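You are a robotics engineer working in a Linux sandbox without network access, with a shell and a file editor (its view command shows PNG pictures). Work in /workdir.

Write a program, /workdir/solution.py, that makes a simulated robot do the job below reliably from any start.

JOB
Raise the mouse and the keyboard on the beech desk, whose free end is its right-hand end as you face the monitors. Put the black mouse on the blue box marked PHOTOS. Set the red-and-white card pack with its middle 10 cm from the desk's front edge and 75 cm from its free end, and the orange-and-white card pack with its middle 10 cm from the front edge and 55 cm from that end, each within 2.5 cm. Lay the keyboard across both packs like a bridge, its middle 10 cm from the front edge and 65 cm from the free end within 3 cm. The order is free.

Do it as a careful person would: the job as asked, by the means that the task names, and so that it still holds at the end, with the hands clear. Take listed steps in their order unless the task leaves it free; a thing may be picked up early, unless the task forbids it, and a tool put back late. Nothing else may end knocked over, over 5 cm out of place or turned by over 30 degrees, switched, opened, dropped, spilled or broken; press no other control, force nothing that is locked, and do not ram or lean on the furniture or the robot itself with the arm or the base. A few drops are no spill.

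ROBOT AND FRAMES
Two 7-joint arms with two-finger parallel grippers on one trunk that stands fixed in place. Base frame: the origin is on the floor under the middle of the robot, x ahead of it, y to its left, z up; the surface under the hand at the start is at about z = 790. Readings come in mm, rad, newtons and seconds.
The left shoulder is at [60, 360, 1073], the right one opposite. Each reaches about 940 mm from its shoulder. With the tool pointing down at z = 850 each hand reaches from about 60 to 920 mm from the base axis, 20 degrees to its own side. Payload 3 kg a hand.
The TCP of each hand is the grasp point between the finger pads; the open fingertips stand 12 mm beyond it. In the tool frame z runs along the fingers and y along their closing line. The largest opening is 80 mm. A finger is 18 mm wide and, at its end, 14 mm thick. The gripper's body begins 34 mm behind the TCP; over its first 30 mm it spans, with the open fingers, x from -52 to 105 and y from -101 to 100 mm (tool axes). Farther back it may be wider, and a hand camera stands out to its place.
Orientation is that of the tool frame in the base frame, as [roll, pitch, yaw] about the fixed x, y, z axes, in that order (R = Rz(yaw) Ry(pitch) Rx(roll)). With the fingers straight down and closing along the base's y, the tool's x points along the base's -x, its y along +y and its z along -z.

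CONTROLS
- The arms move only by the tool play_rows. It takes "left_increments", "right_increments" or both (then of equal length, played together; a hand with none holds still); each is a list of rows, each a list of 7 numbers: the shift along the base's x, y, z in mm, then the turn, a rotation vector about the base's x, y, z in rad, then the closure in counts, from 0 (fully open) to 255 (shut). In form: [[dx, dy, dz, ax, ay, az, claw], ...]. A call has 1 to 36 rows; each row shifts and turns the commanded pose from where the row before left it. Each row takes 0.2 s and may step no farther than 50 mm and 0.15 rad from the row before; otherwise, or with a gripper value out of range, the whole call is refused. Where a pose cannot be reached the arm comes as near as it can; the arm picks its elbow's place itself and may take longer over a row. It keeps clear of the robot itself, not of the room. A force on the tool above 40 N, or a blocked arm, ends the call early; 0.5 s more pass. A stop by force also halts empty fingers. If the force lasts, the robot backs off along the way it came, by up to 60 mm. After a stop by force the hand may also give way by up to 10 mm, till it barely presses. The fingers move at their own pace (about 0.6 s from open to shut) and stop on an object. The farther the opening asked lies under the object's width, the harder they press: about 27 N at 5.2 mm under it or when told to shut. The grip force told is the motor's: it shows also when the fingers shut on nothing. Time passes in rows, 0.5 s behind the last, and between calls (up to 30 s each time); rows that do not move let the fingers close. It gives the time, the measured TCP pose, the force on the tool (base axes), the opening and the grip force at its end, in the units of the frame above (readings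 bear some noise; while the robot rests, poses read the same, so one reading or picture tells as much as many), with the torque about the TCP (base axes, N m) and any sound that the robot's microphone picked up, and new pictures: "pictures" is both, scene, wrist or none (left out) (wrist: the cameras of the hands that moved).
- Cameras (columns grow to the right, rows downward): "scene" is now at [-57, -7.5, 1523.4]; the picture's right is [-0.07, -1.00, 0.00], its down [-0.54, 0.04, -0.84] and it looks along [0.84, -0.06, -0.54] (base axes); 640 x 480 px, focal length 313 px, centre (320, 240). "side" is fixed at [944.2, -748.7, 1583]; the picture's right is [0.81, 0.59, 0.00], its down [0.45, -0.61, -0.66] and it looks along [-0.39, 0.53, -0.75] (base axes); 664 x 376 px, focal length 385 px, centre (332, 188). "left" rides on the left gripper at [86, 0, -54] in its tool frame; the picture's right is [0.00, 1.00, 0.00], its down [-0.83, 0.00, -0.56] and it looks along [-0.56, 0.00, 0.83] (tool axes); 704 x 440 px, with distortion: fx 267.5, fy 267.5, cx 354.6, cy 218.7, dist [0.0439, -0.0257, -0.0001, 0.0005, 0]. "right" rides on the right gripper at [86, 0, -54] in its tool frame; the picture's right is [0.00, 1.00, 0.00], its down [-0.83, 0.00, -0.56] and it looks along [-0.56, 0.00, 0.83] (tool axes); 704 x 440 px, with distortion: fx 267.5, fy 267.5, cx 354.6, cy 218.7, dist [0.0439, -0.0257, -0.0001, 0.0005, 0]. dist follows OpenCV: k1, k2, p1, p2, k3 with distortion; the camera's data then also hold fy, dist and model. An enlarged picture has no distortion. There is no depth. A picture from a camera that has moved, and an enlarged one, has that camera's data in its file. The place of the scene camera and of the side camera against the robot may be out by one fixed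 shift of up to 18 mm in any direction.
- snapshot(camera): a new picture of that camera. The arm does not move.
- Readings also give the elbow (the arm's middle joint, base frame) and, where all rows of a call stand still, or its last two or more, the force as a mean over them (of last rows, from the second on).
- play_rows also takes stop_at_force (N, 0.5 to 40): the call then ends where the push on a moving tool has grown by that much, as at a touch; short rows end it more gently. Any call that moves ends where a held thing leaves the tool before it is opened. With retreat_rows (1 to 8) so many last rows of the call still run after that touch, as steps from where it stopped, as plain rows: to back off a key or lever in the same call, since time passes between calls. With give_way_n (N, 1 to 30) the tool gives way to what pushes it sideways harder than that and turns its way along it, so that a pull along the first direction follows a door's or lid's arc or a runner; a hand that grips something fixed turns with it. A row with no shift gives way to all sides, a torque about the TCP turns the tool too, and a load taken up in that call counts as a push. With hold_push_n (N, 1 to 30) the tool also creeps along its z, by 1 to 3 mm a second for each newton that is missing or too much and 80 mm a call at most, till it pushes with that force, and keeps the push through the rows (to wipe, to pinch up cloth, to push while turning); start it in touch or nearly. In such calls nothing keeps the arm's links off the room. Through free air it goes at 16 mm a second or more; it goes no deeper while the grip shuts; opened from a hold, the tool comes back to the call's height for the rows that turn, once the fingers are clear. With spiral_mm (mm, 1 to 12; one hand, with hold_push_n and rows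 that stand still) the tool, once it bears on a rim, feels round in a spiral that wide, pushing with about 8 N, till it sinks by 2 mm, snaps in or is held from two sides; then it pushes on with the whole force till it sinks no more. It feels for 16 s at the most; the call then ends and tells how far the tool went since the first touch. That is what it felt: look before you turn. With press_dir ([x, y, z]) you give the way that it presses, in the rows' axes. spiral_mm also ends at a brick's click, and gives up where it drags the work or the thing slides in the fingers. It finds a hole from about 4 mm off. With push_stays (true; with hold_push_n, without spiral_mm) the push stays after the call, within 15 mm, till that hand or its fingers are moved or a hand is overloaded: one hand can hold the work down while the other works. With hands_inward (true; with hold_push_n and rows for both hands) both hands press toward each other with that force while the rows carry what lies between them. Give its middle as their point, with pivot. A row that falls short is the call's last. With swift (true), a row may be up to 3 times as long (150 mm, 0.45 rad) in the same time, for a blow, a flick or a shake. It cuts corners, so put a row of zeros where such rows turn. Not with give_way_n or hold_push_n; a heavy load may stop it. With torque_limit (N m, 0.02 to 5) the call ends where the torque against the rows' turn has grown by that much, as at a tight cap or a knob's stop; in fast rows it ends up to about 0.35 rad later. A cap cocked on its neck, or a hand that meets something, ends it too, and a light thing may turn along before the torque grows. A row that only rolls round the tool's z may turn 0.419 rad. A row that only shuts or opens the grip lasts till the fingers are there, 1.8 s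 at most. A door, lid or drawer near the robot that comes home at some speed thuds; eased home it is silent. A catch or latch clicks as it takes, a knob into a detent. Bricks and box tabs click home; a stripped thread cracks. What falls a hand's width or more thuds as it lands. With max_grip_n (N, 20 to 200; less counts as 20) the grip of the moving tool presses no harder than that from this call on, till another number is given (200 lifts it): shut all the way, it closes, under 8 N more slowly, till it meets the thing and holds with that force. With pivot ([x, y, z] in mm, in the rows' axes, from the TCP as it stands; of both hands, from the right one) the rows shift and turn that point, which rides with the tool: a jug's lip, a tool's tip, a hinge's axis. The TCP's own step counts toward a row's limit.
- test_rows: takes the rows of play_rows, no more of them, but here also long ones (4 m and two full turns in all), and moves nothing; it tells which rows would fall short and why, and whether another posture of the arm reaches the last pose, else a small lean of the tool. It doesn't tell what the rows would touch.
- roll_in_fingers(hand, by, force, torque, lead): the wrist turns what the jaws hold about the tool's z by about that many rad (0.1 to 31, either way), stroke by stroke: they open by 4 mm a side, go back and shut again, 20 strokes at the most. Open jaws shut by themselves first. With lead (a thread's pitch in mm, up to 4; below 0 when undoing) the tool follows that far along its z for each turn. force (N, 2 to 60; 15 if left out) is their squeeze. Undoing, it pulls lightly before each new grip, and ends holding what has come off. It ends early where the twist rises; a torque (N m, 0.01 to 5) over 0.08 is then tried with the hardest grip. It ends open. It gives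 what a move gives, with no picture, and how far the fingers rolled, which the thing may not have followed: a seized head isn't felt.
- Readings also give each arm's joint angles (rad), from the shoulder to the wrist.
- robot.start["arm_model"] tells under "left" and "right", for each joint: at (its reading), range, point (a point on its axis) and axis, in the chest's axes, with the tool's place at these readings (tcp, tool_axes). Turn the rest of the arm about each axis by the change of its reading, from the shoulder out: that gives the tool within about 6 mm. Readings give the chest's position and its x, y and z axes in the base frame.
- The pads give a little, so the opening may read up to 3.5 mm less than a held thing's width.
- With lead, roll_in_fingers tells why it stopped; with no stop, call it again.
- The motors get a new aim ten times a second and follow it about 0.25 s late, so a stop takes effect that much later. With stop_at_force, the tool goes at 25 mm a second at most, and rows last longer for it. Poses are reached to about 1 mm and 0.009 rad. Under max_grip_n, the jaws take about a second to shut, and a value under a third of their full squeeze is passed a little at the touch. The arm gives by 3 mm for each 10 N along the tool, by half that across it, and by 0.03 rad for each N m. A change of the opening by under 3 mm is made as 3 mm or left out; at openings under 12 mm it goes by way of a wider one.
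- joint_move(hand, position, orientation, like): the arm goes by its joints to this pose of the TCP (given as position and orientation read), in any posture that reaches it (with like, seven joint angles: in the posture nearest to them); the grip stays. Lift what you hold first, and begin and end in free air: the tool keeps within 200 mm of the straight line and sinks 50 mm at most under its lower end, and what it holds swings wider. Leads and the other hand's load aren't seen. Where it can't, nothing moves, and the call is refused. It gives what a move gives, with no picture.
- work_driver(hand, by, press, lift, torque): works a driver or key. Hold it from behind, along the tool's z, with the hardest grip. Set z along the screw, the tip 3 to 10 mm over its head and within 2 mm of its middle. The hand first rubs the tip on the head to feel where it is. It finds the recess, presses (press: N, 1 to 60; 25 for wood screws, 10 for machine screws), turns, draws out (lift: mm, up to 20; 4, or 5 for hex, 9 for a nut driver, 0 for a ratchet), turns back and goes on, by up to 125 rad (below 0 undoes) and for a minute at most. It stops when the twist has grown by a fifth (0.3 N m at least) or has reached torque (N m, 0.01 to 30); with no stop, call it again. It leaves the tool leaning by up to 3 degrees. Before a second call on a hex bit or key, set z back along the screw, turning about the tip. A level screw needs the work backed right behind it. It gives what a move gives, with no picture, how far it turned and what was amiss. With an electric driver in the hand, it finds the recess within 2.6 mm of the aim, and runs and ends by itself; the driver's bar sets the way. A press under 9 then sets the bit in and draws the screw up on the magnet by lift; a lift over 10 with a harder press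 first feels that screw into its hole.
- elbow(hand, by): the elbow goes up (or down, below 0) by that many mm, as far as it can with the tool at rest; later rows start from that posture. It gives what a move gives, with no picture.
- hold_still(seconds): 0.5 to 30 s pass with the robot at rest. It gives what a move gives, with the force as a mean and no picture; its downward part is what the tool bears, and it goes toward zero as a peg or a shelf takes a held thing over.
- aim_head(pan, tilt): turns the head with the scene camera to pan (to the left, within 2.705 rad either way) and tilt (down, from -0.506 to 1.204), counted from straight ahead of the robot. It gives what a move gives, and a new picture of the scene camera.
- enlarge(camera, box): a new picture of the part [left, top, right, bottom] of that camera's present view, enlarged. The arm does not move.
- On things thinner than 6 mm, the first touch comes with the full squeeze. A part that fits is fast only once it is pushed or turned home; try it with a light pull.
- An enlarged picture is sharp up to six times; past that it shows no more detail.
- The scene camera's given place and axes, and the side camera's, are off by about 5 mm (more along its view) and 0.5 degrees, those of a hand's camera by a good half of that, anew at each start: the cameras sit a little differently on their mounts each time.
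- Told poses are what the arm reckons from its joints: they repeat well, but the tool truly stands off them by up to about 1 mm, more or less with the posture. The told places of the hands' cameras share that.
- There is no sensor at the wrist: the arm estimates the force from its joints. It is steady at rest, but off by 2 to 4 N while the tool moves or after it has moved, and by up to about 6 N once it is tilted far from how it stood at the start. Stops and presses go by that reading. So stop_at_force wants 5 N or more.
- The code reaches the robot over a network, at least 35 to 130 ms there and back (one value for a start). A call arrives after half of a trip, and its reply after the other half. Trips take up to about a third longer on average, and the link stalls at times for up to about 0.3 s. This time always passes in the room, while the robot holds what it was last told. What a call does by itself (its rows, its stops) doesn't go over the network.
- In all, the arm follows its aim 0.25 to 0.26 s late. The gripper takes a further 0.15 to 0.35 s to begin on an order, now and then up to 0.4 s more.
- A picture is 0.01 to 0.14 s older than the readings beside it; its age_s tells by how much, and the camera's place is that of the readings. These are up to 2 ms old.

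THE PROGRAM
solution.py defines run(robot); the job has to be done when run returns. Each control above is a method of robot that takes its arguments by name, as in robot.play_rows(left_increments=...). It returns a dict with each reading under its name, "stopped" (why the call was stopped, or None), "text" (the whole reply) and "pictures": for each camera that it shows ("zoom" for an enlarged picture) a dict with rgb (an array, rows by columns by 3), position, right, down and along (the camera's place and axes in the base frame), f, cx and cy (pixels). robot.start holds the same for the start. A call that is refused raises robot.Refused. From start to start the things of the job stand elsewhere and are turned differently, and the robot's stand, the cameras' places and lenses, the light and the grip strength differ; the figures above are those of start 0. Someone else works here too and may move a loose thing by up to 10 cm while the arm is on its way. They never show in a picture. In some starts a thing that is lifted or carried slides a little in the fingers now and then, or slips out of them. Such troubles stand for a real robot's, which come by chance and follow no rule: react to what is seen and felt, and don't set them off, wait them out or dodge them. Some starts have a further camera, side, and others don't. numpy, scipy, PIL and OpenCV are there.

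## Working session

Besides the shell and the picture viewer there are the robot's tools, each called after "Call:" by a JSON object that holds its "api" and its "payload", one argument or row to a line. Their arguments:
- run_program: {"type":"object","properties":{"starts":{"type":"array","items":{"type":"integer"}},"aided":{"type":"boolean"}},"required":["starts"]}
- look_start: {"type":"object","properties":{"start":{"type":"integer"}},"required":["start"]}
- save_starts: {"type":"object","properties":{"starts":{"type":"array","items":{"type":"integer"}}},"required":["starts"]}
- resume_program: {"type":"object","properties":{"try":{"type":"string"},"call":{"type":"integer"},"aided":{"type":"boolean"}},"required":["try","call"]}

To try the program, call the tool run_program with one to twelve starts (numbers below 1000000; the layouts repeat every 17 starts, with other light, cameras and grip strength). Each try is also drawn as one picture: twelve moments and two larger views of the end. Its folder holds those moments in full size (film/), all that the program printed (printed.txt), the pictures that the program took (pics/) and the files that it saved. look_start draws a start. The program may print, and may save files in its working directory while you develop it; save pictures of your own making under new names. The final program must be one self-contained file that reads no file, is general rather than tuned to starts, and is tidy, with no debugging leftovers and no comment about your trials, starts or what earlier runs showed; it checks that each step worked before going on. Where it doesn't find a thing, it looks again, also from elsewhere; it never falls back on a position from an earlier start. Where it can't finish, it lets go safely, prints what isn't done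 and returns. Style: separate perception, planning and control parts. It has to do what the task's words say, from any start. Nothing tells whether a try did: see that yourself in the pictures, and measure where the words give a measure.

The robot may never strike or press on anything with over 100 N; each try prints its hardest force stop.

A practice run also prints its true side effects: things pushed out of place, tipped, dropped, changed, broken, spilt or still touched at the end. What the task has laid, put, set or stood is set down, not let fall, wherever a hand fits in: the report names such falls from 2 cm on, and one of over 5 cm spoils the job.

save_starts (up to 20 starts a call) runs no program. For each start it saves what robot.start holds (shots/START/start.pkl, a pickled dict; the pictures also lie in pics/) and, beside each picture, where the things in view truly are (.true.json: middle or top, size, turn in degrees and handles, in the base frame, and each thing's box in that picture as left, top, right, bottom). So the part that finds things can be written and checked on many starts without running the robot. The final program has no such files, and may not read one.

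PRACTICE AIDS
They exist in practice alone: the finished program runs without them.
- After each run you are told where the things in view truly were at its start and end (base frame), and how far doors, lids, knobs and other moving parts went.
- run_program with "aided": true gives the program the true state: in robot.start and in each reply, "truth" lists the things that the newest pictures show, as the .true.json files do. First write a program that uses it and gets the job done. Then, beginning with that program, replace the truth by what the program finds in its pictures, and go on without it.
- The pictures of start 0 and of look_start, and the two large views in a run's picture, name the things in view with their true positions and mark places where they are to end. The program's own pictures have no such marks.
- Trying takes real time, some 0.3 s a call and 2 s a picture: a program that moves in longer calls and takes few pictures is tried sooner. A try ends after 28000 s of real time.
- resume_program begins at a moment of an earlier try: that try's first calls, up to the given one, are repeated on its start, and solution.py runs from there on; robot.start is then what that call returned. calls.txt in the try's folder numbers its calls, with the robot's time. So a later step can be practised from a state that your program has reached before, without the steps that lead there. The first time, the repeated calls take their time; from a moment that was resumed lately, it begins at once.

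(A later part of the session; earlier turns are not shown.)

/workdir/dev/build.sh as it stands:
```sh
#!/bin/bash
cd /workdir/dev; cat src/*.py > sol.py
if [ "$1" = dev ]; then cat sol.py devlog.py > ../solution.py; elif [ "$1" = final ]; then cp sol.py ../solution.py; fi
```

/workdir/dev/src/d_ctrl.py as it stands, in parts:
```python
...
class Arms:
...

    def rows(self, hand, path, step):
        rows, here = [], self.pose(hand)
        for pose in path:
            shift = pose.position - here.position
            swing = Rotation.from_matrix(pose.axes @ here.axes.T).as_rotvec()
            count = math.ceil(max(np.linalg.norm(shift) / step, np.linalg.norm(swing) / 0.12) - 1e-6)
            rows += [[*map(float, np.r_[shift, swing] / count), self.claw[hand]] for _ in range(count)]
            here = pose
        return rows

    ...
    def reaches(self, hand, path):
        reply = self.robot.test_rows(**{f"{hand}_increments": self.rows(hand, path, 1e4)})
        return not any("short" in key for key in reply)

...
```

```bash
    """Takes a pack or the mouse to its goal."""

    def __init__(self, arms, desk, things, goal):
        self.arms, self.desk, self.things, self.goal = arms, desk, things, goal
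        self.kind = goal.kind
        self.hand = hand_for(things[self.kind], desk)
        self.grip = None

    def run(self):
        thing = self.approach()
        self.take(thing)
        try:
            self.carry(thing)
        finally:
            self.set_down()

    def choose_grip(self, thing):
        for grip, start, end in grip_choices(self.hand, thing, self.goal, others(self.things, self.kind))[:12]:
            path = [grip.pose(start).backed(HOVER), grip.pose(start), grip.pose(end)]
            if self.arms.reaches(self.hand, path):
                self.grip, self.goal = grip, end
                return start
        raise Setback(f"there is no room to grip the {self.kind.name}")

    def look_from(self, thing, distance):
        self.arms.set_opening(self.hand, self.grip.opening)
        self.arms.go({self.hand: [self.grip.pose(thing).backed(distance)]}, look=True)
        return [self.arms.view(self.hand)]

    def approach(self):
        """Bring the open fingers just over the thing, following it if it is not where it was."""
        thing = self.things[self.kind]
        for _ in range(6):
            thing = self.choose_grip(thing)
            seen = find_near(thing, self.look_from(thing, HOVER))
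            if not seen:
                raise Setback(f"the {self.kind.name} is not under the hand")
            thing, off = replace(seen, yaw=nearest_turn(seen.yaw, thing.yaw)), thing.change(seen)
            if off > 12:
                continue
            seen = follow(thing, self.look_from(thing, NEAR))
            if seen and thing.change(seen) < 4:
                return seen
            self.arms.withdraw()
        raise Setback(f"the {self.kind.name} does not keep its place")

    def take(self, thing):
        if self.arms.feel({self.hand: self.grip.pose(thing)}) > 4:
            raise Setback(f"the hand met something on its way down to the {self.kind.name}")
        self.arms.work_fingers(self.hand, 0)
        if not self.arms.holds(self.hand, self.kind):
            self.arms.work_fingers(self.hand, self.grip.opening)
            raise Setback(f"the fingers missed the {self.kind.name}")

    def carry(self, thing):
        """Bring the thing over its goal, correcting for how it and the box are seen to lie there."""
        for _ in range(3):
            path = carry_path(self.grip, thing, self.goal, self.desk, others(self.things, self.kind))
            self.arms.go({self.hand: path}, step=20, look=True)
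            if not self.arms.holds(self.hand, self.kind):
                raise Setback(f"the {self.kind.name} slipped out of the fingers")
            view = self.arms.view(self.hand)
            thing = self.grip.held(self.kind, self.arms.pose(self.hand))
            seen = follow(thing, [view]) or thing
            self.grip = replace(self.grip, shift=self.grip.shift - thing.to_own([*seen.xy, 0])[0])
            thing = self.grip.held(self.kind, self.arms.pose(self.hand))
            if self.goal.raised:
                view.hide(thing.to_base(self.kind.shape))
                self.aim_at_box(view)
            if thing.distance(self.goal) < 8:
                return
        raise Setback(f"the {self.kind.name} could not be brought over its goal")

    def aim_at_box(self, view):
        box = follow(self.things[BOX], [view]) or find_near(self.things[BOX], [view])
        if not box:
            raise Setback("the box is no longer in view")
        self.things[BOX] = box
        self.goal = replace(self.goal, x=box.x, y=box.y, yaw=nearest_turn(box.yaw, self.goal.yaw))

    def set_down(self):
        """Lower what the hand still holds till it rests on what lies below, and let go."""
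        if self.arms.holds(self.hand, self.kind):
            here = self.grip.held(self.kind, self.arms.pose(self.hand))
            self.arms.feel({self.hand: self.grip.pose(replace(here, base=self.goal.base - 6))}, step=4, slack=10)
            if self.arms.pose(self.hand).position[2] < self.goal.base + self.grip.height - 5:
                self.arms.feel({self.hand: self.grip.pose(replace(here, base=DESK_Z - 6))}, step=4, slack=10)
        self.arms.work_fingers(self.hand, self.grip.opening)


class KeyboardMove:
    """Takes the keyboard to its goal, clamped between the backs of the shut fingers."""

    def __init__(self, arms, things, goal):
        self.arms, self.things, self.goal = arms, things, goal
        self.span = 2 * CLAMP_REACH

    def run(self):
        keyboard = self.approach()
        try:
            self.clamp()
            self.carry(keyboard)
        finally:
            self.let_go()

    def views(self):
        return [self.arms.view(hand) for hand in HANDS]

    def go_over(self, keyboard, back, height):
        shift = turn("z", nearest_turn(keyboard.yaw - math.pi / 2, 0)) @ [-back, 0, height]
        self.arms.go({hand: [pose.shifted(shift)] for hand, pose in clamp_poses(keyboard, CLAMP_GAP).items()},
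                     look=True)

    def approach(self):
        """Lower the hands beside the keyboard's ends, following it if it is not where it was."""
        keyboard = self.things[KEYBOARD]
        for hand in HANDS:
            self.arms.set_opening(hand, 0)
        for _ in range(6):
            self.go_over(keyboard, 20, HOVER)
            seen = find_near(keyboard, self.views())
            if not seen:
                raise Setback("the keyboard is not under the hands")
            keyboard, off = seen, keyboard.change(seen)
            if off > 12:
                continue
            if clamp_room(keyboard, self.goal, [self.things[BOX], self.things[MOUSE]]) < 2:
                raise Setback("there is no room for the hands at the keyboard's ends")
            self.go_over(keyboard, 0, NEAR)
            seen = follow(keyboard, self.views())
            if seen and keyboard.change(seen) < 7:
                if self.arms.feel(clamp_poses(keyboard, CLAMP_GAP)) > 4:
                    raise Setback("a hand met something on its way down to the keyboard")
                return keyboard
            self.arms.withdraw()
        raise Setback("the keyboard does not keep its place")

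    def between(self):
        """The middle between the tools, and the way from the right one to the left one."""
        left, right = (self.arms.pose(hand).position for hand in HANDS)
        return (left + right) / 2, left - right

    def shift(self, shift, count, yaw=0.0):
        """Move what is clamped; checks that it is still there, and gives the weight on the hands."""
        rows = [[*map(float, np.divide(shift, count)), 0.0, 0.0, yaw / count, SHUT]] * count
        rows = rows + self.arms.still("left", 3)
        stopped = self.arms.play({hand: rows for hand in HANDS}, hands_inward=True, hold_push_n=CLAMP_FORCE,
                                 push_stays=True, pivot=[float(v) for v in self.between()[1] / 2])
        if stopped:
            raise Setback(f"moving the keyboard was stopped: {stopped}")
        if np.linalg.norm(self.between()[1]) < self.span - 8:
            raise Setback("the keyboard is not between the hands")
        return -sum(self.arms.reading[f"{hand}_mean force"][2] for hand in HANDS)

    def clamp(self):
        self.shift([0, 0, 0], 15)
        span = np.linalg.norm(self.between()[1])
        if span > self.span + 8:
            raise Setback("the hands did not reach the keyboard's ends")
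        self.span = span

    def carry(self, keyboard):
        self.shift([0, 0, self.goal.base - keyboard.base + 14], 9)
        for _ in range(8):
            middle, across = self.between()
            way = self.goal.xy - middle[:2]
            yaw = nearest_turn(self.goal.yaw - math.atan2(across[1], across[0]), 0)
            count = math.ceil(max(np.linalg.norm(way), abs(yaw) * CLAMP_REACH) / 10)
            share = min(1, 9 / count)
            self.shift([*(way * share), 0], min(count, 9), yaw * share)
            if share == 1:
                break
        self.shift([0, 0, self.goal.base + CLAMP_HEIGHT - 6 - self.between()[0][2]], 7)

    def let_go(self):
        across = self.between()[1]
        outward = 25 * across / np.linalg.norm(across)
        self.arms.travel({hand: [self.arms.pose(hand).shifted(SIDE[hand] * outward)] for hand in HANDS}, step=5)


class Job:
    """Surveys, decides and acts until every thing is in its place."""

    TRIES = 5

    def __init__(self, robot):
        self.arms = Arms(robot)
        self.desk = None
        self.things = {}
        self.views = []

    def look(self, places, z=LOOK_Z, yaw=0.0):
        """Views of both hand cameras from over the given places."""
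        self.arms.withdraw()
        for hand in HANDS:
            self.arms.set_opening(hand, FULL_OPENING)
        self.arms.travel({hand: [Pose(np.r_[place, z], pointing_down(yaw))] for hand, place in zip(HANDS, places)},
                         look=True)
        return [self.arms.view(hand) for hand in HANDS]

    def look_over_desk(self, depth=70, alongs=(880, 290), z=LOOK_Z):
        return self.look([self.desk.point(depth, along) for along in alongs], z, self.desk.yaw)

    def find_desk(self):
        """Find the desk from close to the robot, then measure it from right over its front edge."""
        for x, y in ((520, 300), (420, 450), (600, 200)):
            views = self.look([(x, y), (x, -y)])
            self.desk = find_desk(views)
            if self.desk:
                break
        else:
            raise Setback("the desk's corner was not found")
        for hand in HANDS:
            pictures = [reading["pictures"].get(hand) for reading in (self.arms.robot.start, self.arms.reading)]
            self.arms.camera_shift[hand] = camera_shift([picture for picture in pictures if picture])
        self.desk = find_desk(self.look_over_desk()) or self.desk

    def survey(self):
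        """Find all things, from further places if some are missing."""
        found = {}
        for outlook in ({}, {"depth": 150, "alongs": (1000, 400)}, {"alongs": (700, 150), "z": LOOK_Z + 80}):
            self.views = self.look_over_desk(**outlook)
            found = {**find_things(self.views, self.desk, self.things), **found}
            if len(found) == 5:
                break
        self.things = found

    def work(self):
        self.find_desk()
        tries = Counter()
        while True:
            self.survey()
            steps = [goal for goal in open_steps(self.desk, self.things, self.views) if tries[goal.kind] < self.TRIES]
            if not steps:
                return
            goal = steps[0]
            tries[goal.kind] += 1
            try:
                if goal.kind is KEYBOARD:
                    KeyboardMove(self.arms, self.things, goal).run()
                else:
                    OneHandMove(self.arms, self.desk, self.things, goal).run()
            except Setback as setback:
                print(f"Looking again: {setback}.")

    def unfinished(self):
        return [kind.name for kind in (ORANGE, RED, MOUSE, KEYBOARD)
                if not (self.desk and in_place(kind, self.desk, self.things))]


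def run(robot):
    job = Job(robot)
    try:
        job.work()
    except (Setback, robot.Refused) as trouble:
        print(f"Giving up: {trouble}.")
        job.arms.withdraw()
    unfinished = job.unfinished()
    print(f"Not done: {', '.join(unfinished)}." if unfinished else "Done: the mouse and the keyboard are raised.")
E
cat > devlog.py <<'E'


# ---- dev logging (not part of the final program) ----
import pickle as _pk, time as _tm, traceback as _tb
_run = run
def _log(*a): print(*a, file=open('log.txt', 'a'))
class _Rob:
    NAMES = {'computer mouse': 'mouse', 'photo box': 'box', 'beech desk': 'desk', 'keyboard': 'keyboard', 'flash card pack': 'pack'}
    def __init__(s, r):
        s.r = r; s.start = r.start; s.Refused = r.Refused; s.K = {}; s.rec = []; s.st = r.start; s.n = 0; s.see('start', {}, r.start)
    def __getattr__(s, name):
        def call(**kw):
            st = getattr(s.r, name)(**kw); s.n += 1
            if name == 'test_rows': _log(' test', [k for k in st if 'short' in k])
            else: s.see(name, kw, st)
            return st
        return call
    def see(s, name, kw, st):
        if 'left_position' in st: s.st = st
        hs = [h for h in HANDS if h + '_increments' in kw]
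        _log('#%d %s t=%.1f' % (s.n, name, s.st['time_s']), *['%s n%d %s w%.0f F%s' % (h[0], len(kw[h + '_increments']), np.round(st[h + '_position'], 1), st[h + '_gripper_width'], st.get(h + '_mean force', st[h + '_wrist_force'])) for h in hs],
             [k for k in kw if 'incr' not in k and k not in ('pivot', 'hold_push_n', 'push_stays')], st.get('stopped') or '')
        for l in st.get('text', '').split('\n'):
            if 'sound' in l or 'heard' in l: _log('!! SOUND', l)
        packs = [t for t in st.get('truth', []) if t['name'] == 'flash card pack']
        for t in st.get('truth', []):
            n = s.NAMES.get(t['name'])
            if not n: continue
            if n == 'pack':
                d = [u for u in s.start['truth'] if u['name'] == 'beech desk'][0]['top']
                n = 'red' if t['centre'][1] > d[1] - 180 else 'orange'
            if n != 'desk' and n in s.K:
                a = s.K[n]
                if np.linalg.norm(np.array(a['centre']) - t['centre']) > 2 or abs(a['yaw'] - t['yaw']) > 2 or abs(a['tilt'] - t['tilt']) > 2:
                    _log('   moved', n, a['centre'], a['yaw'], '->', t['centre'], t['yaw'], 'tilt', t['tilt'])
            s.K[n] = t
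        if st.get('pictures'):
            s.rec.append(({k: v for k, v in s.st.items() if k not in ('pictures', 'text', 'truth', 'arm_model')}, {c: {k: v for k, v in p.items() if k != 'rgb'} for c, p in st['pictures'].items()}, dict(s.K), None))
            _pk.dump(s.rec, open('rec.pkl', 'wb'))
def run(robot):
    R = _Rob(robot); g = globals()
    short = {ORANGE: 'orange', RED: 'red', BOX: 'box', MOUSE: 'mouse', KEYBOARD: 'keyboard'}
    def desc(t):
        if t is None: return 'None'
        k = R.K.get(short[t.kind]); e = ''
        if k:
            y = math.radians(k['yaw'] + (90 if k['size'][1] > k['size'][0] else 0))
            e = ' err(%.1f %.1f %.1f)' % (t.x - k['centre'][0], t.y - k['centre'][1], math.degrees(nearest_turn(t.yaw, y) - y))
        return '%s(%.1f %.1f %.0f z%.0f)%s' % (short[t.kind], t.x, t.y, math.degrees(t.yaw), t.base, e)
    def wrap(name, fmt):
        f = g[name]
        def w(*a, **k):
            r = f(*a, **k); m = fmt(r, *a)
            if m: _log('  ', name, m)
            return r
        g[name] = w
    last = {}
    def lp(r, *a): last['sc'] = [round(float(s), 2) for _, s in r]
    wrap('likely_places', lp)
    wrap('fit_outline', lambda r, *a: desc(r[0]) + ' sup %.2f' % r[1] + ' sc %s' % last.pop('sc', ''))
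    wrap('find_desk', lambda r, *a: r and '%.1f %.1f %.1f' % (r.x, r.y, math.degrees(r.yaw)) + (' true %s' % (np.array(R.K['desk']['top'][:2]) - [350, 830]) if 'desk' in R.K else ''))
    wrap('find_things', lambda r, *a: ' '.join(desc(t) for t in r.values()))
    wrap('open_steps', lambda r, *a: str([desc(t).split(' err')[0] for t in r]))
    wrap('camera_shift', lambda r, *a: '%.1f' % r)
    wrap('grip_choices', lambda r, *a: '%d %s' % (len(r), r and (['%.2f' % v for v in r[0][0].__dict__.values()], round(math.degrees(r[0][1].yaw)), round(math.degrees(r[0][2].yaw)), 'room %.1f' % r[0][0].room(r[0][1], a[3]))))
    wrap('clamp_room', lambda r, *a: '%.1f' % r)
    init = Setback.__init__
    Setback.__init__ = lambda s, *a: (init(s, *a), _log('!! SETBACK', *a))[0]
    try: _run(R)
    except Exception: _log(_tb.format_exc()); raise
E
sed -i '/^def note/,+3d; /note("/d' src/b_perc.py; sed -n 1,16p src/b_perc.py; ./build.sh dev; python3 -c "import sol"; grep -h "fall short" -r ../runs/00[2-8]*/printed.txt | head -3 | cut -c1-600
```

```text
# ---------------------------------------------------------------------------------------------
# Perception
# ---------------------------------------------------------------------------------------------

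CELL = 3.0
EDGE_ROUNDING = 7.0
LEAST_MATCH = {ORANGE: 0.35, RED: 0.3, BOX: 0.2, MOUSE: 0.45, KEYBOARD: 0.5}
LEAST_SUPPORT = {ORANGE: 0.6, RED: 0.6, BOX: 0.4, MOUSE: 0.55, KEYBOARD: 0.3}


def ramp(value, width):
    return np.clip(0.5 + value / width, 0, 1)


def colour_maps(rgb):
{'stopped': None, 'text': 'right hand would fall short: row 3 (row 3: the arm is stretched; short by 30.0 mm and 0.0 rad; no clear posture reaches the last pose from here; it does with the tool turned by [0.0, -0.524, 0.0] rad about the base axes)', 'right hand would fall short': 'row 3 (row 3: the arm is stretched; short by 30.0 mm and 0.0 rad; no clear posture reaches the last pose from here; it does with the tool turned by [0.0, -0.524, 0.0] rad about the base axes)', 'pictures': {}}
{'stopped': None, 'text': 'right hand would fall short: row 3 (row 3: the arm is stretched; short by 76.0 mm and 0.0 rad; no clear posture reaches the last pose from here)', 'right hand would fall short': 'row 3 (row 3: the arm is stretched; short by 76.0 mm and 0.0 rad; no clear posture reaches the last pose from here)', 'pictures': {}}
```

```bash
cd /workdir/dev; python3 - <<'E'
p='src/d_ctrl.py'; s=open(p).read()
s=s.replace("def rows(self, hand, path, step):","def rows(self, hand, path, step, turn_step=0.12):").replace("np.linalg.norm(swing) / 0.12)","np.linalg.norm(swing) / turn_step)").replace("self.rows(hand, path, 1e4)","self.rows(hand, path, 100, 0.5)")
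open(p,'w').write(s)
E
./build.sh dev
```

```text
(no output)
```

Call:
{"api": "run_program", "payload": {
  "starts": [1,6],
  "aided": true
}}

```text
start 1: the program ran to its end; ended at 193 s after 68 calls; force stops 0; side effects: none; picture: runs/011_start1/film.png
truly, at the start (base frame, mm): computer mouse middle [830.0, -285.0, 810.0], turned -100.0 degrees; photo box middle [613.0, -362.0, 810.0], turned -178.0 degrees; flash card pack middle [620.0, 290.0, 801.0], turned 0.0 degrees; beech desk top [860.0, 170.0, 790.0], turned -90.0 degrees; flash card pack middle [600.0, -260.0, 801.0], turned 0.0 degrees; keyboard middle [770.0, -10.0, 803.0], turned -90.0 degrees; keyboard space key middle [727.0, 80.0, 818.0], slid to -0.0 (shut 0.0, open 2.0); keyboard key x middle [753.0, 145.0, 818.0], slid to -0.0 (shut 0.0, open 2.0); keyboard key c middle [753.0, 125.0, 818.0], slid to -0.0 (shut 0.0, open 2.0); keyboard key y middle [753.0, 164.0, 817.0], slid to -0.0 (shut 0.0, open 2.0); keyboard key v middle [753.0, 106.0, 818.0], slid to -0.0 (shut 0.0, open 2.0); keyboard key b middle [753.0, 86.0, 818.0], slid to -0.0 (shut 0.0, open 2.0); keyboard key n middle [753.0, 67.0, 818.0], slid to -0.0 (shut 0.0, open 2.0); keyboard key m middle [753.0, 47.0, 818.0], slid to -0.0 (shut 0.0, open 2.0); keyboard key s middle [775.0, 152.0, 817.0], slid to -0.0 (shut 0.0, open 2.0); keyboard key d middle [775.0, 132.0, 818.0], slid to -0.0 (shut 0.0, open 2.0)
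truly, at the end (base frame, mm): computer mouse middle [611.0, -361.0, 850.0], turned -87.0 degrees; photo box middle [613.0, -362.0, 810.0], turned -178.0 degrees; flash card pack middle [612.0, 97.0, 801.0], turned 1.0 degrees; beech desk top [860.0, 170.0, 790.0], turned -90.0 degrees; flash card pack middle [612.0, -111.0, 801.0], turned 0.0 degrees; keyboard middle [610.0, -7.0, 823.0], turned -91.0 degrees; keyboard key m middle [593.0, 50.0, 839.0], slid to -0.0 (shut 0.0, open 2.0); keyboard key n middle [594.0, 69.0, 839.0], slid to -0.0 (shut 0.0, open 2.0); keyboard key k middle [616.0, 37.0, 839.0], slid to -0.0 (shut 0.0, open 2.0); keyboard key j middle [616.0, 57.0, 839.0], slid to -0.0 (shut 0.0, open 2.0); keyboard space key middle [568.0, 83.0, 839.0], slid to -0.0 (shut 0.0, open 2.0); keyboard key l middle [615.0, 18.0, 839.0], slid to -0.0 (shut 0.0, open 2.0); keyboard key b middle [594.0, 89.0, 839.0], slid to -0.0 (shut 0.0, open 2.0); keyboard key h middle [616.0, 76.0, 839.0], slid to -0.0 (shut 0.0, open 2.0); keyboard key i middle [638.0, 44.0, 839.0], slid to -0.0 (shut 0.0, open 2.0); keyboard key o middle [638.0, 24.0, 839.0], slid to -0.0 (shut 0.0, open 2.0)
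truly, parts that move: keyboard space key slides from 0 (shut) to 2 (open) mm: -0 at the start, -0 to -0 on the way, -0 at the end; keyboard key x slides from 0 (shut) to 2 (open) mm: -0 at the start, -0 to -0 on the way, -0 at the end; keyboard key c slides from 0 (shut) to 2 (open) mm: -0 at the start, -0 to -0 on the way, -0 at the end; keyboard key y slides from 0 (shut) to 2 (open) mm: -0 at the start, -0 to -0 on the way, -0 at the end; keyboard key v slides from 0 (shut) to 2 (open) mm: -0 at the start, -0 to -0 on the way, -0 at the end; keyboard key b slides from 0 (shut) to 2 (open) mm: -0 at the start, -0 to -0 on the way, -0 at the end; keyboard key n slides from 0 (shut) to 2 (open) mm: -0 at the start, -0 to -0 on the way, -0 at the end; keyboard key m slides from 0 (shut) to 2 (open) mm: -0 at the start, -0 to -0 on the way, -0 at the end
Looking again: there is no room to grip the mouse.
Looking again: there is no room to grip the mouse.
Looking again: there is no room to grip the mouse.
Not done: mouse.

start 6: the program ran to its end; ended at 86 s after 35 calls; force stops 0; side effects: none; picture: runs/011_start6/film.png
truly, at the start (base frame, mm): computer mouse middle [830.0, -185.0, 810.0], turned -100.0 degrees; photo box middle [632.0, -397.0, 810.0], turned -111.0 degrees; flash card pack middle [620.0, 390.0, 801.0], turned 0.0 degrees; beech desk top [860.0, 270.0, 790.0], turned -90.0 degrees; flash card pack middle [585.0, -152.0, 801.0], turned 0.0 degrees; keyboard middle [770.0, 90.0, 803.0], turned -90.0 degrees; keyboard space key middle [727.0, 180.0, 818.0], slid to -0.0 (shut 0.0, open 2.0); keyboard key x middle [753.0, 245.0, 818.0], slid to -0.0 (shut 0.0, open 2.0); keyboard key c middle [753.0, 225.0, 818.0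], slid to -0.0 (shut 0.0, open 2.0); keyboard key y middle [753.0, 264.0, 817.0], slid to -0.0 (shut 0.0, open 2.0); keyboard key v middle [753.0, 206.0, 818.0], slid to -0.0 (shut 0.0, open 2.0); keyboard key b middle [753.0, 186.0, 818.0], slid to -0.0 (shut 0.0, open 2.0); keyboard key d middle [775.0, 232.0, 818.0], slid to -0.0 (shut 0.0, open 2.0); keyboard key s middle [775.0, 252.0, 817.0], slid to -0.0 (shut 0.0, open 2.0); keyboard key n middle [753.0, 167.0, 818.0], slid to -0.0 (shut 0.0, open 2.0); keyboard key f middle [775.0, 213.0, 818.0], slid to -0.0 (shut 0.0, open 2.0)
truly, at the end (base frame, mm): computer mouse middle [628.0, -397.0, 850.0], turned -21.0 degrees; photo box middle [632.0, -397.0, 810.0], turned -111.0 degrees; flash card pack middle [605.0, 193.0, 801.0], turned 0.0 degrees; beech desk top [860.0, 270.0, 790.0], turned -90.0 degrees; flash card pack middle [607.0, -5.0, 801.0], turned 0.0 degrees; keyboard middle [770.0, 90.0, 803.0], turned -90.0 degrees; keyboard space key middle [727.0, 180.0, 818.0], slid to -0.0 (shut 0.0, open 2.0); keyboard key m middle [753.0, 147.0, 818.0], slid to -0.0 (shut 0.0, open 2.0); keyboard key n middle [753.0, 167.0, 818.0], slid to -0.0 (shut 0.0, open 2.0); keyboard key b middle [753.0, 186.0, 818.0], slid to -0.0 (shut 0.0, open 2.0); keyboard key v middle [753.0, 206.0, 818.0], slid to -0.0 (shut 0.0, open 2.0); keyboard key c middle [753.0, 225.0, 818.0], slid to -0.0 (shut 0.0, open 2.0); keyboard key k middle [775.0, 135.0, 818.0], slid to -0.0 (shut 0.0, open 2.0); keyboard key j middle [775.0, 154.0, 818.0], slid to -0.0 (shut 0.0, open 2.0); keyboard key l middle [775.0, 115.0, 819.0], slid to -0.0 (shut 0.0, open 2.0); keyboard key h middle [775.0, 174.0, 818.0], slid to -0.0 (shut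 0.0, open 2.0)
truly, parts that move: keyboard space key slides from 0 (shut) to 2 (open) mm: -0 at the start, -0 to -0 on the way, -0 at the end; keyboard key x slides from 0 (shut) to 2 (open) mm: -0 at the start, -0 to -0 on the way, -0 at the end; keyboard key c slides from 0 (shut) to 2 (open) mm: -0 at the start, -0 to -0 on the way, -0 at the end; keyboard key y slides from 0 (shut) to 2 (open) mm: -0 at the start, -0 to -0 on the way, -0 at the end; keyboard key v slides from 0 (shut) to 2 (open) mm: -0 at the start, -0 to -0 on the way, -0 at the end; keyboard key b slides from 0 (shut) to 2 (open) mm: -0 at the start, -0 to -0 on the way, -0 at the end; keyboard key d slides from 0 (shut) to 2 (open) mm: -0 at the start, -0 to -0 on the way, -0 at the end; keyboard key s slides from 0 (shut) to 2 (open) mm: -0 at the start, -0 to -0 on the way, -0 at the end
Not done: mouse, keyboard.
```

```bash
cd /workdir/runs; cut -c1-230 011_start6/log.txt | sed -n '1,400p' | grep -v "^ test" | tail -75
```

```text
   fit_outline red(603.4 194.0 -89 z801) err(-1.6 2.0 0.6) sup 0.62 sc 
#20 play_rows t=46.5 l n5 [605.7 192.7 805.9] w64 F[2.1, -0.8, 0.6] ['stop_at_force'] stopped in row 5 (left hand): the force on the tool changed by as much as was asked; the commanded pose now lies on the row's line, as far along
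   moved red [605.0, 192.0, 811.0] 0.0 -> [606.0, 193.0, 801.0] 0.0 tilt 0
#21 play_rows t=47.8 l n1 [605.6 192.7 805.9] w80 F[1.97, -0.89, 0.9] ['max_grip_n'] 
#22 play_rows t=49.6 l n6 [605.2 193.2 915.1] w80 F[1.5, -0.3, -2.8] [] 
#23 play_rows t=53.0 l n14 [ 576.2  323.4 1100.2] w80 F[2.9, -0.5, -1.1] r n14 [ 577.3 -266.9 1100.2] w80 F[0.2, -0.1, -0.2] ['pictures'] 
   fit_outline keyboard(766.9 89.9 90 z790) err(-3.1 -0.1 0.5) sup 0.79 sc [0.91, 0.66, 0.65]
   fit_outline keyboard(768.2 -1.7 91 z790) err(-1.8 -91.7 0.7) sup 0.52 sc 
   fit_outline keyboard(766.1 174.2 91 z790) err(-3.9 84.2 0.6) sup 0.48 sc 
   fit_outline box(628.7 -395.7 69 z790) err(-3.3 1.3 -0.3) sup 0.68 sc [0.43]
   fit_outline orange(604.2 -6.5 90 z790) err(-2.8 -1.5 -0.1) sup 0.99 sc [0.73]
   fit_outline red(602.8 190.6 90 z790) err(-2.2 -2.4 0.2) sup 0.99 sc [0.64]
   fit_outline mouse(606.7 -372.2 71 z830) err(-223.3 -187.2 81.1) sup 0.40 sc [0.2, 0.16]
   fit_outline mouse(600.8 -390.0 58 z830) err(-229.2 -205.0 68.1) sup 0.41 sc 
   fit_outline mouse(828.0 -185.5 170 z790) err(-2.0 -0.5 -0.2) sup 0.92 sc [0.86, 0.64, 0.56]
   fit_outline mouse(877.1 -322.8 176 z790) err(47.1 -137.8 6.2) sup 0.74 sc 
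   fit_outline mouse(899.6 689.3 87 z790) err(69.6 874.3 -82.9) sup 0.57 sc 
   find_things keyboard(766.9 89.9 90 z790) err(-3.1 -0.1 0.5) box(628.7 -395.7 69 z790) err(-3.3 1.3 -0.3) orange(604.2 -6.5 90 z790) err(-2.8 -1.5 -0.1) red(602.8 190.6 90 z790) err(-2.2 -2.4 0.2) mouse(828.0 -185.5 170 z790) er
   clamp_room 86.8
   clamp_room -4.9
   open_steps ['mouse(628.7 -395.7 69 z830)']
   grip_choices 18 (['0.00', '0.00', '20.00', '76.00'], -10, 69, 'room 5.5')
#25 play_rows t=58.6 r n11 [ 827.8 -184.9  919.4] w76 F[-0.8, -1.1, -0.7] ['pictures'] 
   fit_outline mouse(829.3 -185.7 170 z790) err(-0.7 -0.7 -0.4) sup 1.00 sc [0.91, 0.59, 0.55]
   fit_outline mouse(779.6 -94.1 1 z790) err(-50.4 90.9 11.0) sup 0.46 sc 
   fit_outline mouse(854.8 -324.9 76 z790) err(24.8 -139.9 85.9) sup 0.52 sc 
#26 play_rows t=60.0 r n3 [ 829.3 -185.6  856. ] w76 F[-0.5, 0.9, 1.1] ['pictures'] 
   fit_outline mouse(831.3 -185.2 -10 z790) err(1.3 -0.2 -0.3) sup 1.00 sc 
#27 play_rows t=62.6 r n10 [ 831.6 -186.6  810.1] w76 F[-1.2, -0.1, 0.9] ['stop_at_force'] 
#28 play_rows t=64.1 r n1 [ 831.5 -186.6  809.6] w65 F[-1.19, -0.18, 0.59] ['max_grip_n'] 
#29 play_rows t=70.1 r n27 [ 628.5 -394.8  857.1] w65 F[-1.3, 2.5, -0.7] ['pictures'] 
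   moved mouse [830.0, -186.0, 810.0] -100.0 -> [628.0, -396.0, 857.0] -22.0 tilt 0
   fit_outline mouse(628.1 -397.4 69 z837) err(0.1 -1.4 0.6) sup 0.96 sc 
   fit_outline box(631.8 -397.2 69 z790) err(-0.2 -0.2 0.1) sup 0.95 sc 
#30 play_rows t=71.6 r n4 [ 628.3 -395.6  849.4] w65 F[-1.4, 1.1, -0.6] ['stop_at_force'] stopped in row 4 (right hand): the force on the tool changed by as much as was asked; the commanded pose now lies on the row's line, as far 
   moved mouse [628.0, -396.0, 857.0] -22.0 -> [628.0, -397.0, 850.0] -21.0 tilt 0
#31 play_rows t=72.9 r n1 [ 628.3 -395.5  849.6] w76 F[-1.28, 0.78, 0.0] ['max_grip_n'] 
#32 play_rows t=74.3 r n4 [ 627.9 -394.9  914.6] w76 F[-1.1, -0.4, -1.3] [] 
#33 play_rows t=77.0 l n10 [ 575.3  323.  1099.9] w80 F[2.7, -0.3, -0.9] r n10 [ 577.5 -267.4 1099.9] w80 F[-0.8, -1.5, 0.0] ['pictures'] 
   fit_outline keyboard(767.5 89.4 90 z790) err(-2.5 -0.6 0.2) sup 0.78 sc [0.91, 0.65, 0.64]
   fit_outline keyboard(767.3 173.4 90 z790) err(-2.7 83.4 0.4) sup 0.46 sc 
   fit_outline keyboard(768.3 -3.0 90 z790) err(-1.7 -93.0 0.3) sup 0.47 sc 
   fit_outline box(912.8 76.4 130 z790) err(280.8 473.4 61.0) sup 0.00 sc [0.16, 0.15]
   fit_outline box(912.8 1.4 50 z790) err(280.8 398.4 -19.0) sup 0.00 sc 
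   fit_outline orange(603.4 -7.1 90 z790) err(-3.6 -2.1 -0.2) sup 0.98 sc [0.64]
   fit_outline red(603.4 190.3 90 z790) err(-1.6 -2.7 0.1) sup 0.99 sc [0.63]
   fit_outline mouse(641.9 -404.7 59 z790) err(13.9 -7.7 -9.8) sup 0.71 sc [0.78, 0.63, 0.55]
   fit_outline mouse(875.0 -322.4 176 z790) err(247.0 74.6 -72.7) sup 0.75 sc 
   fit_outline mouse(901.4 689.3 88 z790) err(273.4 1086.3 19.3) sup 0.56 sc 
   find_things keyboard(767.5 89.4 90 z790) err(-2.5 -0.6 0.2) orange(603.4 -7.1 90 z790) err(-3.6 -2.1 -0.2) red(603.4 190.3 90 z790) err(-1.6 -2.7 0.1) mouse(641.9 -404.7 59 z790) err(13.9 -7.7 -9.8)
#34 play_rows t=81.2 l n5 [ 655.3  443.8 1100.3] w80 F[3.0, -1.0, -0.3] r n5 [ 658.1 -156.1 1099.8] w80 F[0.1, 2.6, 0.3] ['pictures'] 
   fit_outline keyboard(768.4 90.2 90 z790) err(-1.6 0.2 0.1) sup 0.82 sc [0.91, 0.64, 0.64]
   fit_outline keyboard(768.5 -6.5 90 z790) err(-1.5 -96.5 0.3) sup 0.50 sc 
   fit_outline keyboard(768.6 194.5 90 z790) err(-1.4 104.5 -0.1) sup 0.44 sc 
   fit_outline box(531.8 88.4 120 z790) err(-100.2 485.4 51.0) sup 0.00 sc [0.18, 0.18, 0.18]
   fit_outline box(630.9 -398.9 72 z790) err(-1.1 -1.9 3.0) sup 0.48 sc 
   fit_outline box(528.4 -413.1 -10 z790) err(-103.6 -16.1 -79.1) sup 0.31 sc 
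   fit_outline orange(604.6 -6.1 90 z790) err(-2.4 -1.1 -0.3) sup 0.97 sc [0.76]
   fit_outline red(603.6 191.0 89 z790) err(-1.4 -2.0 -0.6) sup 0.98 sc [0.56]
   fit_outline mouse(871.2 -334.1 160 z790) err(243.2 62.9 -89.4) sup 0.87 sc [0.78, 0.77, 0.72]
   fit_outline mouse(895.5 -442.8 135 z790) err(267.5 -45.8 66.1) sup 0.87 sc 
   fit_outline mouse(633.9 -416.9 59 z790) err(5.9 -19.9 -10.5) sup 0.70 sc 
   find_things keyboard(768.4 90.2 90 z790) err(-1.6 0.2 0.1) orange(604.6 -6.1 90 z790) err(-2.4 -1.1 -0.3) red(603.6 191.0 89 z790) err(-1.4 -2.0 -0.6) mouse(871.2 -334.1 160 z790) err(243.2 62.9 -89.4)
#35 play_rows t=86.4 l n11 [ 574.9  142.5 1179.7] w80 F[2.3, -1.2, -0.6] r n11 [ 577.9 -407.9 1180.1] w80 F[-1.2, 0.3, 0.2] ['pictures'] 
   fit_outline keyboard(766.5 90.8 90 z790) err(-3.5 0.8 0.4) sup 0.82 sc [0.92, 0.65, 0.64]
   fit_outline keyboard(765.5 177.7 91 z790) err(-4.5 87.7 0.5) sup 0.55 sc 
   fit_outline keyboard(767.4 -13.1 91 z790) err(-2.6 -103.1 0.7) sup 0.48 sc 
   fit_outline box(634.9 -398.4 69 z790) err(2.9 -1.4 -0.2) sup 0.78 sc [0.15]
   fit_outline orange(603.3 -6.8 90 z790) err(-3.7 -1.8 -0.2) sup 0.99 sc [0.67]
   fit_outline red(602.4 190.3 90 z790) err(-2.6 -2.7 -0.2) sup 0.98 sc [0.69]
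   fit_outline mouse(877.2 -303.3 23 z790) err(249.2 93.7 -45.7) sup 0.82 sc [0.72, 0.71, 0.64]
   fit_outline mouse(635.0 -398.7 76 z790) err(7.0 -1.7 6.8) sup 0.63 sc 
   fit_outline mouse(910.4 -420.7 13 z790) err(282.4 -23.7 -56.2) sup 0.61 sc 
   find_things keyboard(766.5 90.8 90 z790) err(-3.5 0.8 0.4) orange(603.3 -6.8 90 z790) err(-3.7 -1.8 -0.2) red(602.4 190.3 90 z790) err(-2.6 -2.7 -0.2) mouse(877.2 -303.3 23 z790) err(249.2 93.7 -45.7)
   open_steps []
```

```bash
cd /workdir/runs; cut -c1-200 011_start1/log.txt | grep -v "^ test\|fit_outline\|find_things" | sed -n '28,82p'
```

```text
#15 play_rows t=36.1 l n14 [623.3 289.7 915.3] w80 F[0.1, 0.0, 0.5] ['pictures'] 
#16 play_rows t=37.7 l n3 [619.7 285.4 849.9] w80 F[0.0, 0.5, -0.5] ['pictures'] 
#17 play_rows t=40.3 l n9 [619.8 285.7 805.4] w80 F[-0.6, 0.0, -0.6] ['stop_at_force'] 
#18 play_rows t=42.3 l n1 [619.8 285.7 805.4] w64 F[-0.58, 0.01, -0.71] ['max_grip_n'] 
#19 play_rows t=45.4 l n12 [611.9  92.6 815.8] w64 F[0.3, 0.7, -1.1] ['pictures'] 
   moved red [620.0, 290.0, 801.0] 0.0 -> [612.0, 97.0, 812.0] 1.0 tilt 0
#20 play_rows t=47.2 l n5 [612.2  92.8 805.3] w64 F[0.3, 0.8, -1.3] ['stop_at_force'] stopped in row 5 (left hand): the force on the tool changed by as much as was asked; the commanded pose now lies o
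   moved red [612.0, 97.0, 812.0] 1.0 -> [612.0, 97.0, 801.0] 1.0 tilt 0
#21 play_rows t=48.3 l n1 [612.2  92.8 805.2] w80 F[0.26, 0.92, -1.13] ['max_grip_n'] 
#22 play_rows t=50.1 l n6 [611.6  93.  914.5] w80 F[1.7, -0.2, -1.9] [] 
#23 play_rows t=53.6 l n14 [ 582.6  221.9 1099.5] w80 F[0.8, -0.8, -1.8] r n14 [ 582.5 -368.4 1099.7] w80 F[1.6, -0.3, -0.2] ['pictures'] 
   clamp_room -22.1
   clamp_room -3.5
   open_steps ['mouse(702.5 -523.0 -0 z790)']
   grip_choices 18 (['0.00', '0.00', '20.00', '76.00'], -10, 0, 'room 5.5')
#25 play_rows t=59.0 r n11 [ 834.6 -283.3  921.7] w76 F[2.6, -1.6, -0.1] ['pictures'] 
#26 play_rows t=60.4 r n3 [ 834.2 -285.5  854.8] w76 F[4.4, -1.6, 1.4] ['pictures'] 
#27 play_rows t=62.9 r n9 [ 833.7 -286.6  808.7] w76 F[2.9, -0.8, -0.4] ['stop_at_force'] 
#28 play_rows t=64.5 r n1 [ 833.8 -286.6  809. ] w65 F[2.85, -1.46, -0.08] ['max_grip_n'] 
#29 play_rows t=70.8 r n28 [ 702.2 -521.9  822.2] w65 F[2.6, 2.0, -1.1] ['pictures'] 
   moved mouse [830.0, -286.0, 810.0] -100.0 -> [698.0, -522.0, 823.0] -90.0 tilt 1
#30 play_rows t=72.6 r n5 [ 703.4 -522.   808.9] w65 F[1.2, -1.8, 1.7] ['stop_at_force'] stopped in row 5 (right hand): the force on the tool changed by as much as was asked; the commanded pose now li
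   moved mouse [698.0, -522.0, 823.0] -90.0 -> [699.0, -522.0, 810.0] -90.0 tilt 0
#31 play_rows t=73.9 r n1 [ 702.2 -522.   808.9] w76 F[1.4, -1.69, 1.25] ['max_grip_n'] 
#32 play_rows t=75.7 r n6 [ 701.6 -523.   914.9] w76 F[2.2, 0.3, -1.6] [] 
#33 play_rows t=78.2 l n9 [ 582.6  222.  1099.7] w80 F[-0.2, -0.7, -1.2] r n9 [ 583.1 -368.  1100.4] w80 F[1.8, -2.1, -0.2] ['pictures'] 
   clamp_room -22.1
   clamp_room 133.2
   open_steps ['keyboard(612.5 -8.0 90 z812)']
#34 play_rows t=83.3 l n10 [751.3 235.7 917.5] w37 F[-1.6, 0.1, -0.6] r n10 [ 754.4 -250.4  918.3] w32 F[0.5, -0.1, 1.7] ['pictures'] 
   clamp_room 17.9
#35 play_rows t=85.2 l n3 [757.3 231.2 853.6] w0 F[2.4, -1.7, -1.3] r n3 [ 774.1 -254.5  852.7] w0 F[3.2, -0.2, -0.2] ['pictures'] 
#36 play_rows t=86.9 l n4 [757.  241.6 915.5] w0 F[0.9, 0.1, -1.0] r n4 [ 773.9 -265.9  915.8] w0 F[0.0, -0.2, 0.0] [] 
#37 play_rows t=87.9 l n1 [738.3 231.6 917.2] w0 F[1.6, 0.2, 0.7] r n1 [ 754.  -254.5  918.1] w0 F[5.0, -0.6, -0.3] ['pictures'] 
   clamp_room 17.9
#38 play_rows t=90.0 l n3 [768.7 231.5 852.8] w0 F[0.2, -0.8, -1.4] r n3 [ 774.3 -254.3  852.1] w0 F[-0.2, -1.2, 0.7] ['pictures'] 
#39 play_rows t=92.6 l n9 [769.4 231.3 808. ] w0 F[0.9, 0.7, 0.5] r n9 [ 773.4 -253.5  808.8] w0 F[0.8, 0.4, -1.0] ['stop_at_force'] 
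#40 play_rows t=96.8 l n18 [769.6 219.2 809. ] w0 F[-1.32, 21.66, 0.13] r n18 [ 774.9 -241.8  809.2] w0 F[-0.04, -21.01, 1.33] ['hands_inward'] 
#41 play_rows t=99.9 l n12 [769.8 218.9 840.7] w0 F[-1.8, 24.63, -7.41] r n12 [ 775.  -242.   840.8] w0 F[2.64, -26.8, -6.36] ['hands_inward'] 
   moved keyboard [771.0, -11.0, 803.0] -90.0 -> [772.0, -11.0, 834.0] -90.0 tilt 1
#42 play_rows t=103.0 l n12 [681.  220.3 841.3] w0 F[0.96, 26.66, -5.56] r n12 [ 683.8 -240.4  842. ] w0 F[4.62, -26.22, -4.56] ['hands_inward'] 
   moved keyboard [772.0, -11.0, 834.0] -90.0 -> [681.0, -10.0, 835.0] -90.0 tilt 1
#43 play_rows t=105.6 l n10 [611.6 222.6 841.7] w0 F[0.17, 26.72, -6.13] r n10 [ 611.9 -238.1  841.3] w0 F[3.93, -26.3, -5.1] ['hands_inward'] 
   moved keyboard [681.0, -10.0, 835.0] -90.0 -> [611.0, -8.0, 835.0] -91.0 tilt 1
#44 play_rows t=108.2 l n10 [612.2 222.8 829.4] w0 F[-2.46, 25.15, 6.25] r n10 [ 611.5 -237.9  827.1] w0 F[1.9, -26.48, 1.24] ['hands_inward'] 
   moved keyboard [611.0, -8.0, 835.0] -91.0 -> [611.0, -7.0, 823.0] -91.0 tilt 0
#45 play_rows t=109.8 l n5 [611.9 235.9 826.7] w0 F[0.6, 0.2, -0.3] r n5 [ 610.3 -251.2  827.3] w0 F[2.2, 0.8, -0.9] [] 
#46 play_rows t=111.5 l n5 [611.5 251.3 915.1] w0 F[-0.4, -0.5, -0.8] r n5 [ 609.9 -266.6  914.4] w0 F[2.2, 0.0, -0.3] [] 
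#47 play_rows t=113.8 l n8 [ 582.7  221.8 1100.3] w80 F[0.1, -0.9, -1.5] r n8 [ 583.5 -368.8 1099.9] w80 F[2.1, -0.8, -0.1] ['pictures'] 
   open_steps ['mouse(617.0 -360.7 2 z830)']
   grip_choices 18 (['0.35', '0.00', '20.00', '80.00'], -1, 2, 'room 8.0')
#49 play_rows t=118.8 r n9 [ 663.6 -519.6  914.4] w80 F[0.6, 0.5, 1.8] ['pictures'] 
#50 play_rows t=120.2 r n3 [ 688.6 -522.3  851.5] w80 F[-0.3, -0.7, -0.7] ['pictures'] 
#51 play_rows t=122.7 r n9 [ 703.7 -522.2  810.8] w80 F[1.3, -1.8, 1.5] ['stop_at_force'] 
#52 play_rows t=125.0 r n1 [ 704.  -522.5  810.7] w65 F[1.97, -0.99, 0.06] ['max_grip_n'] 
```

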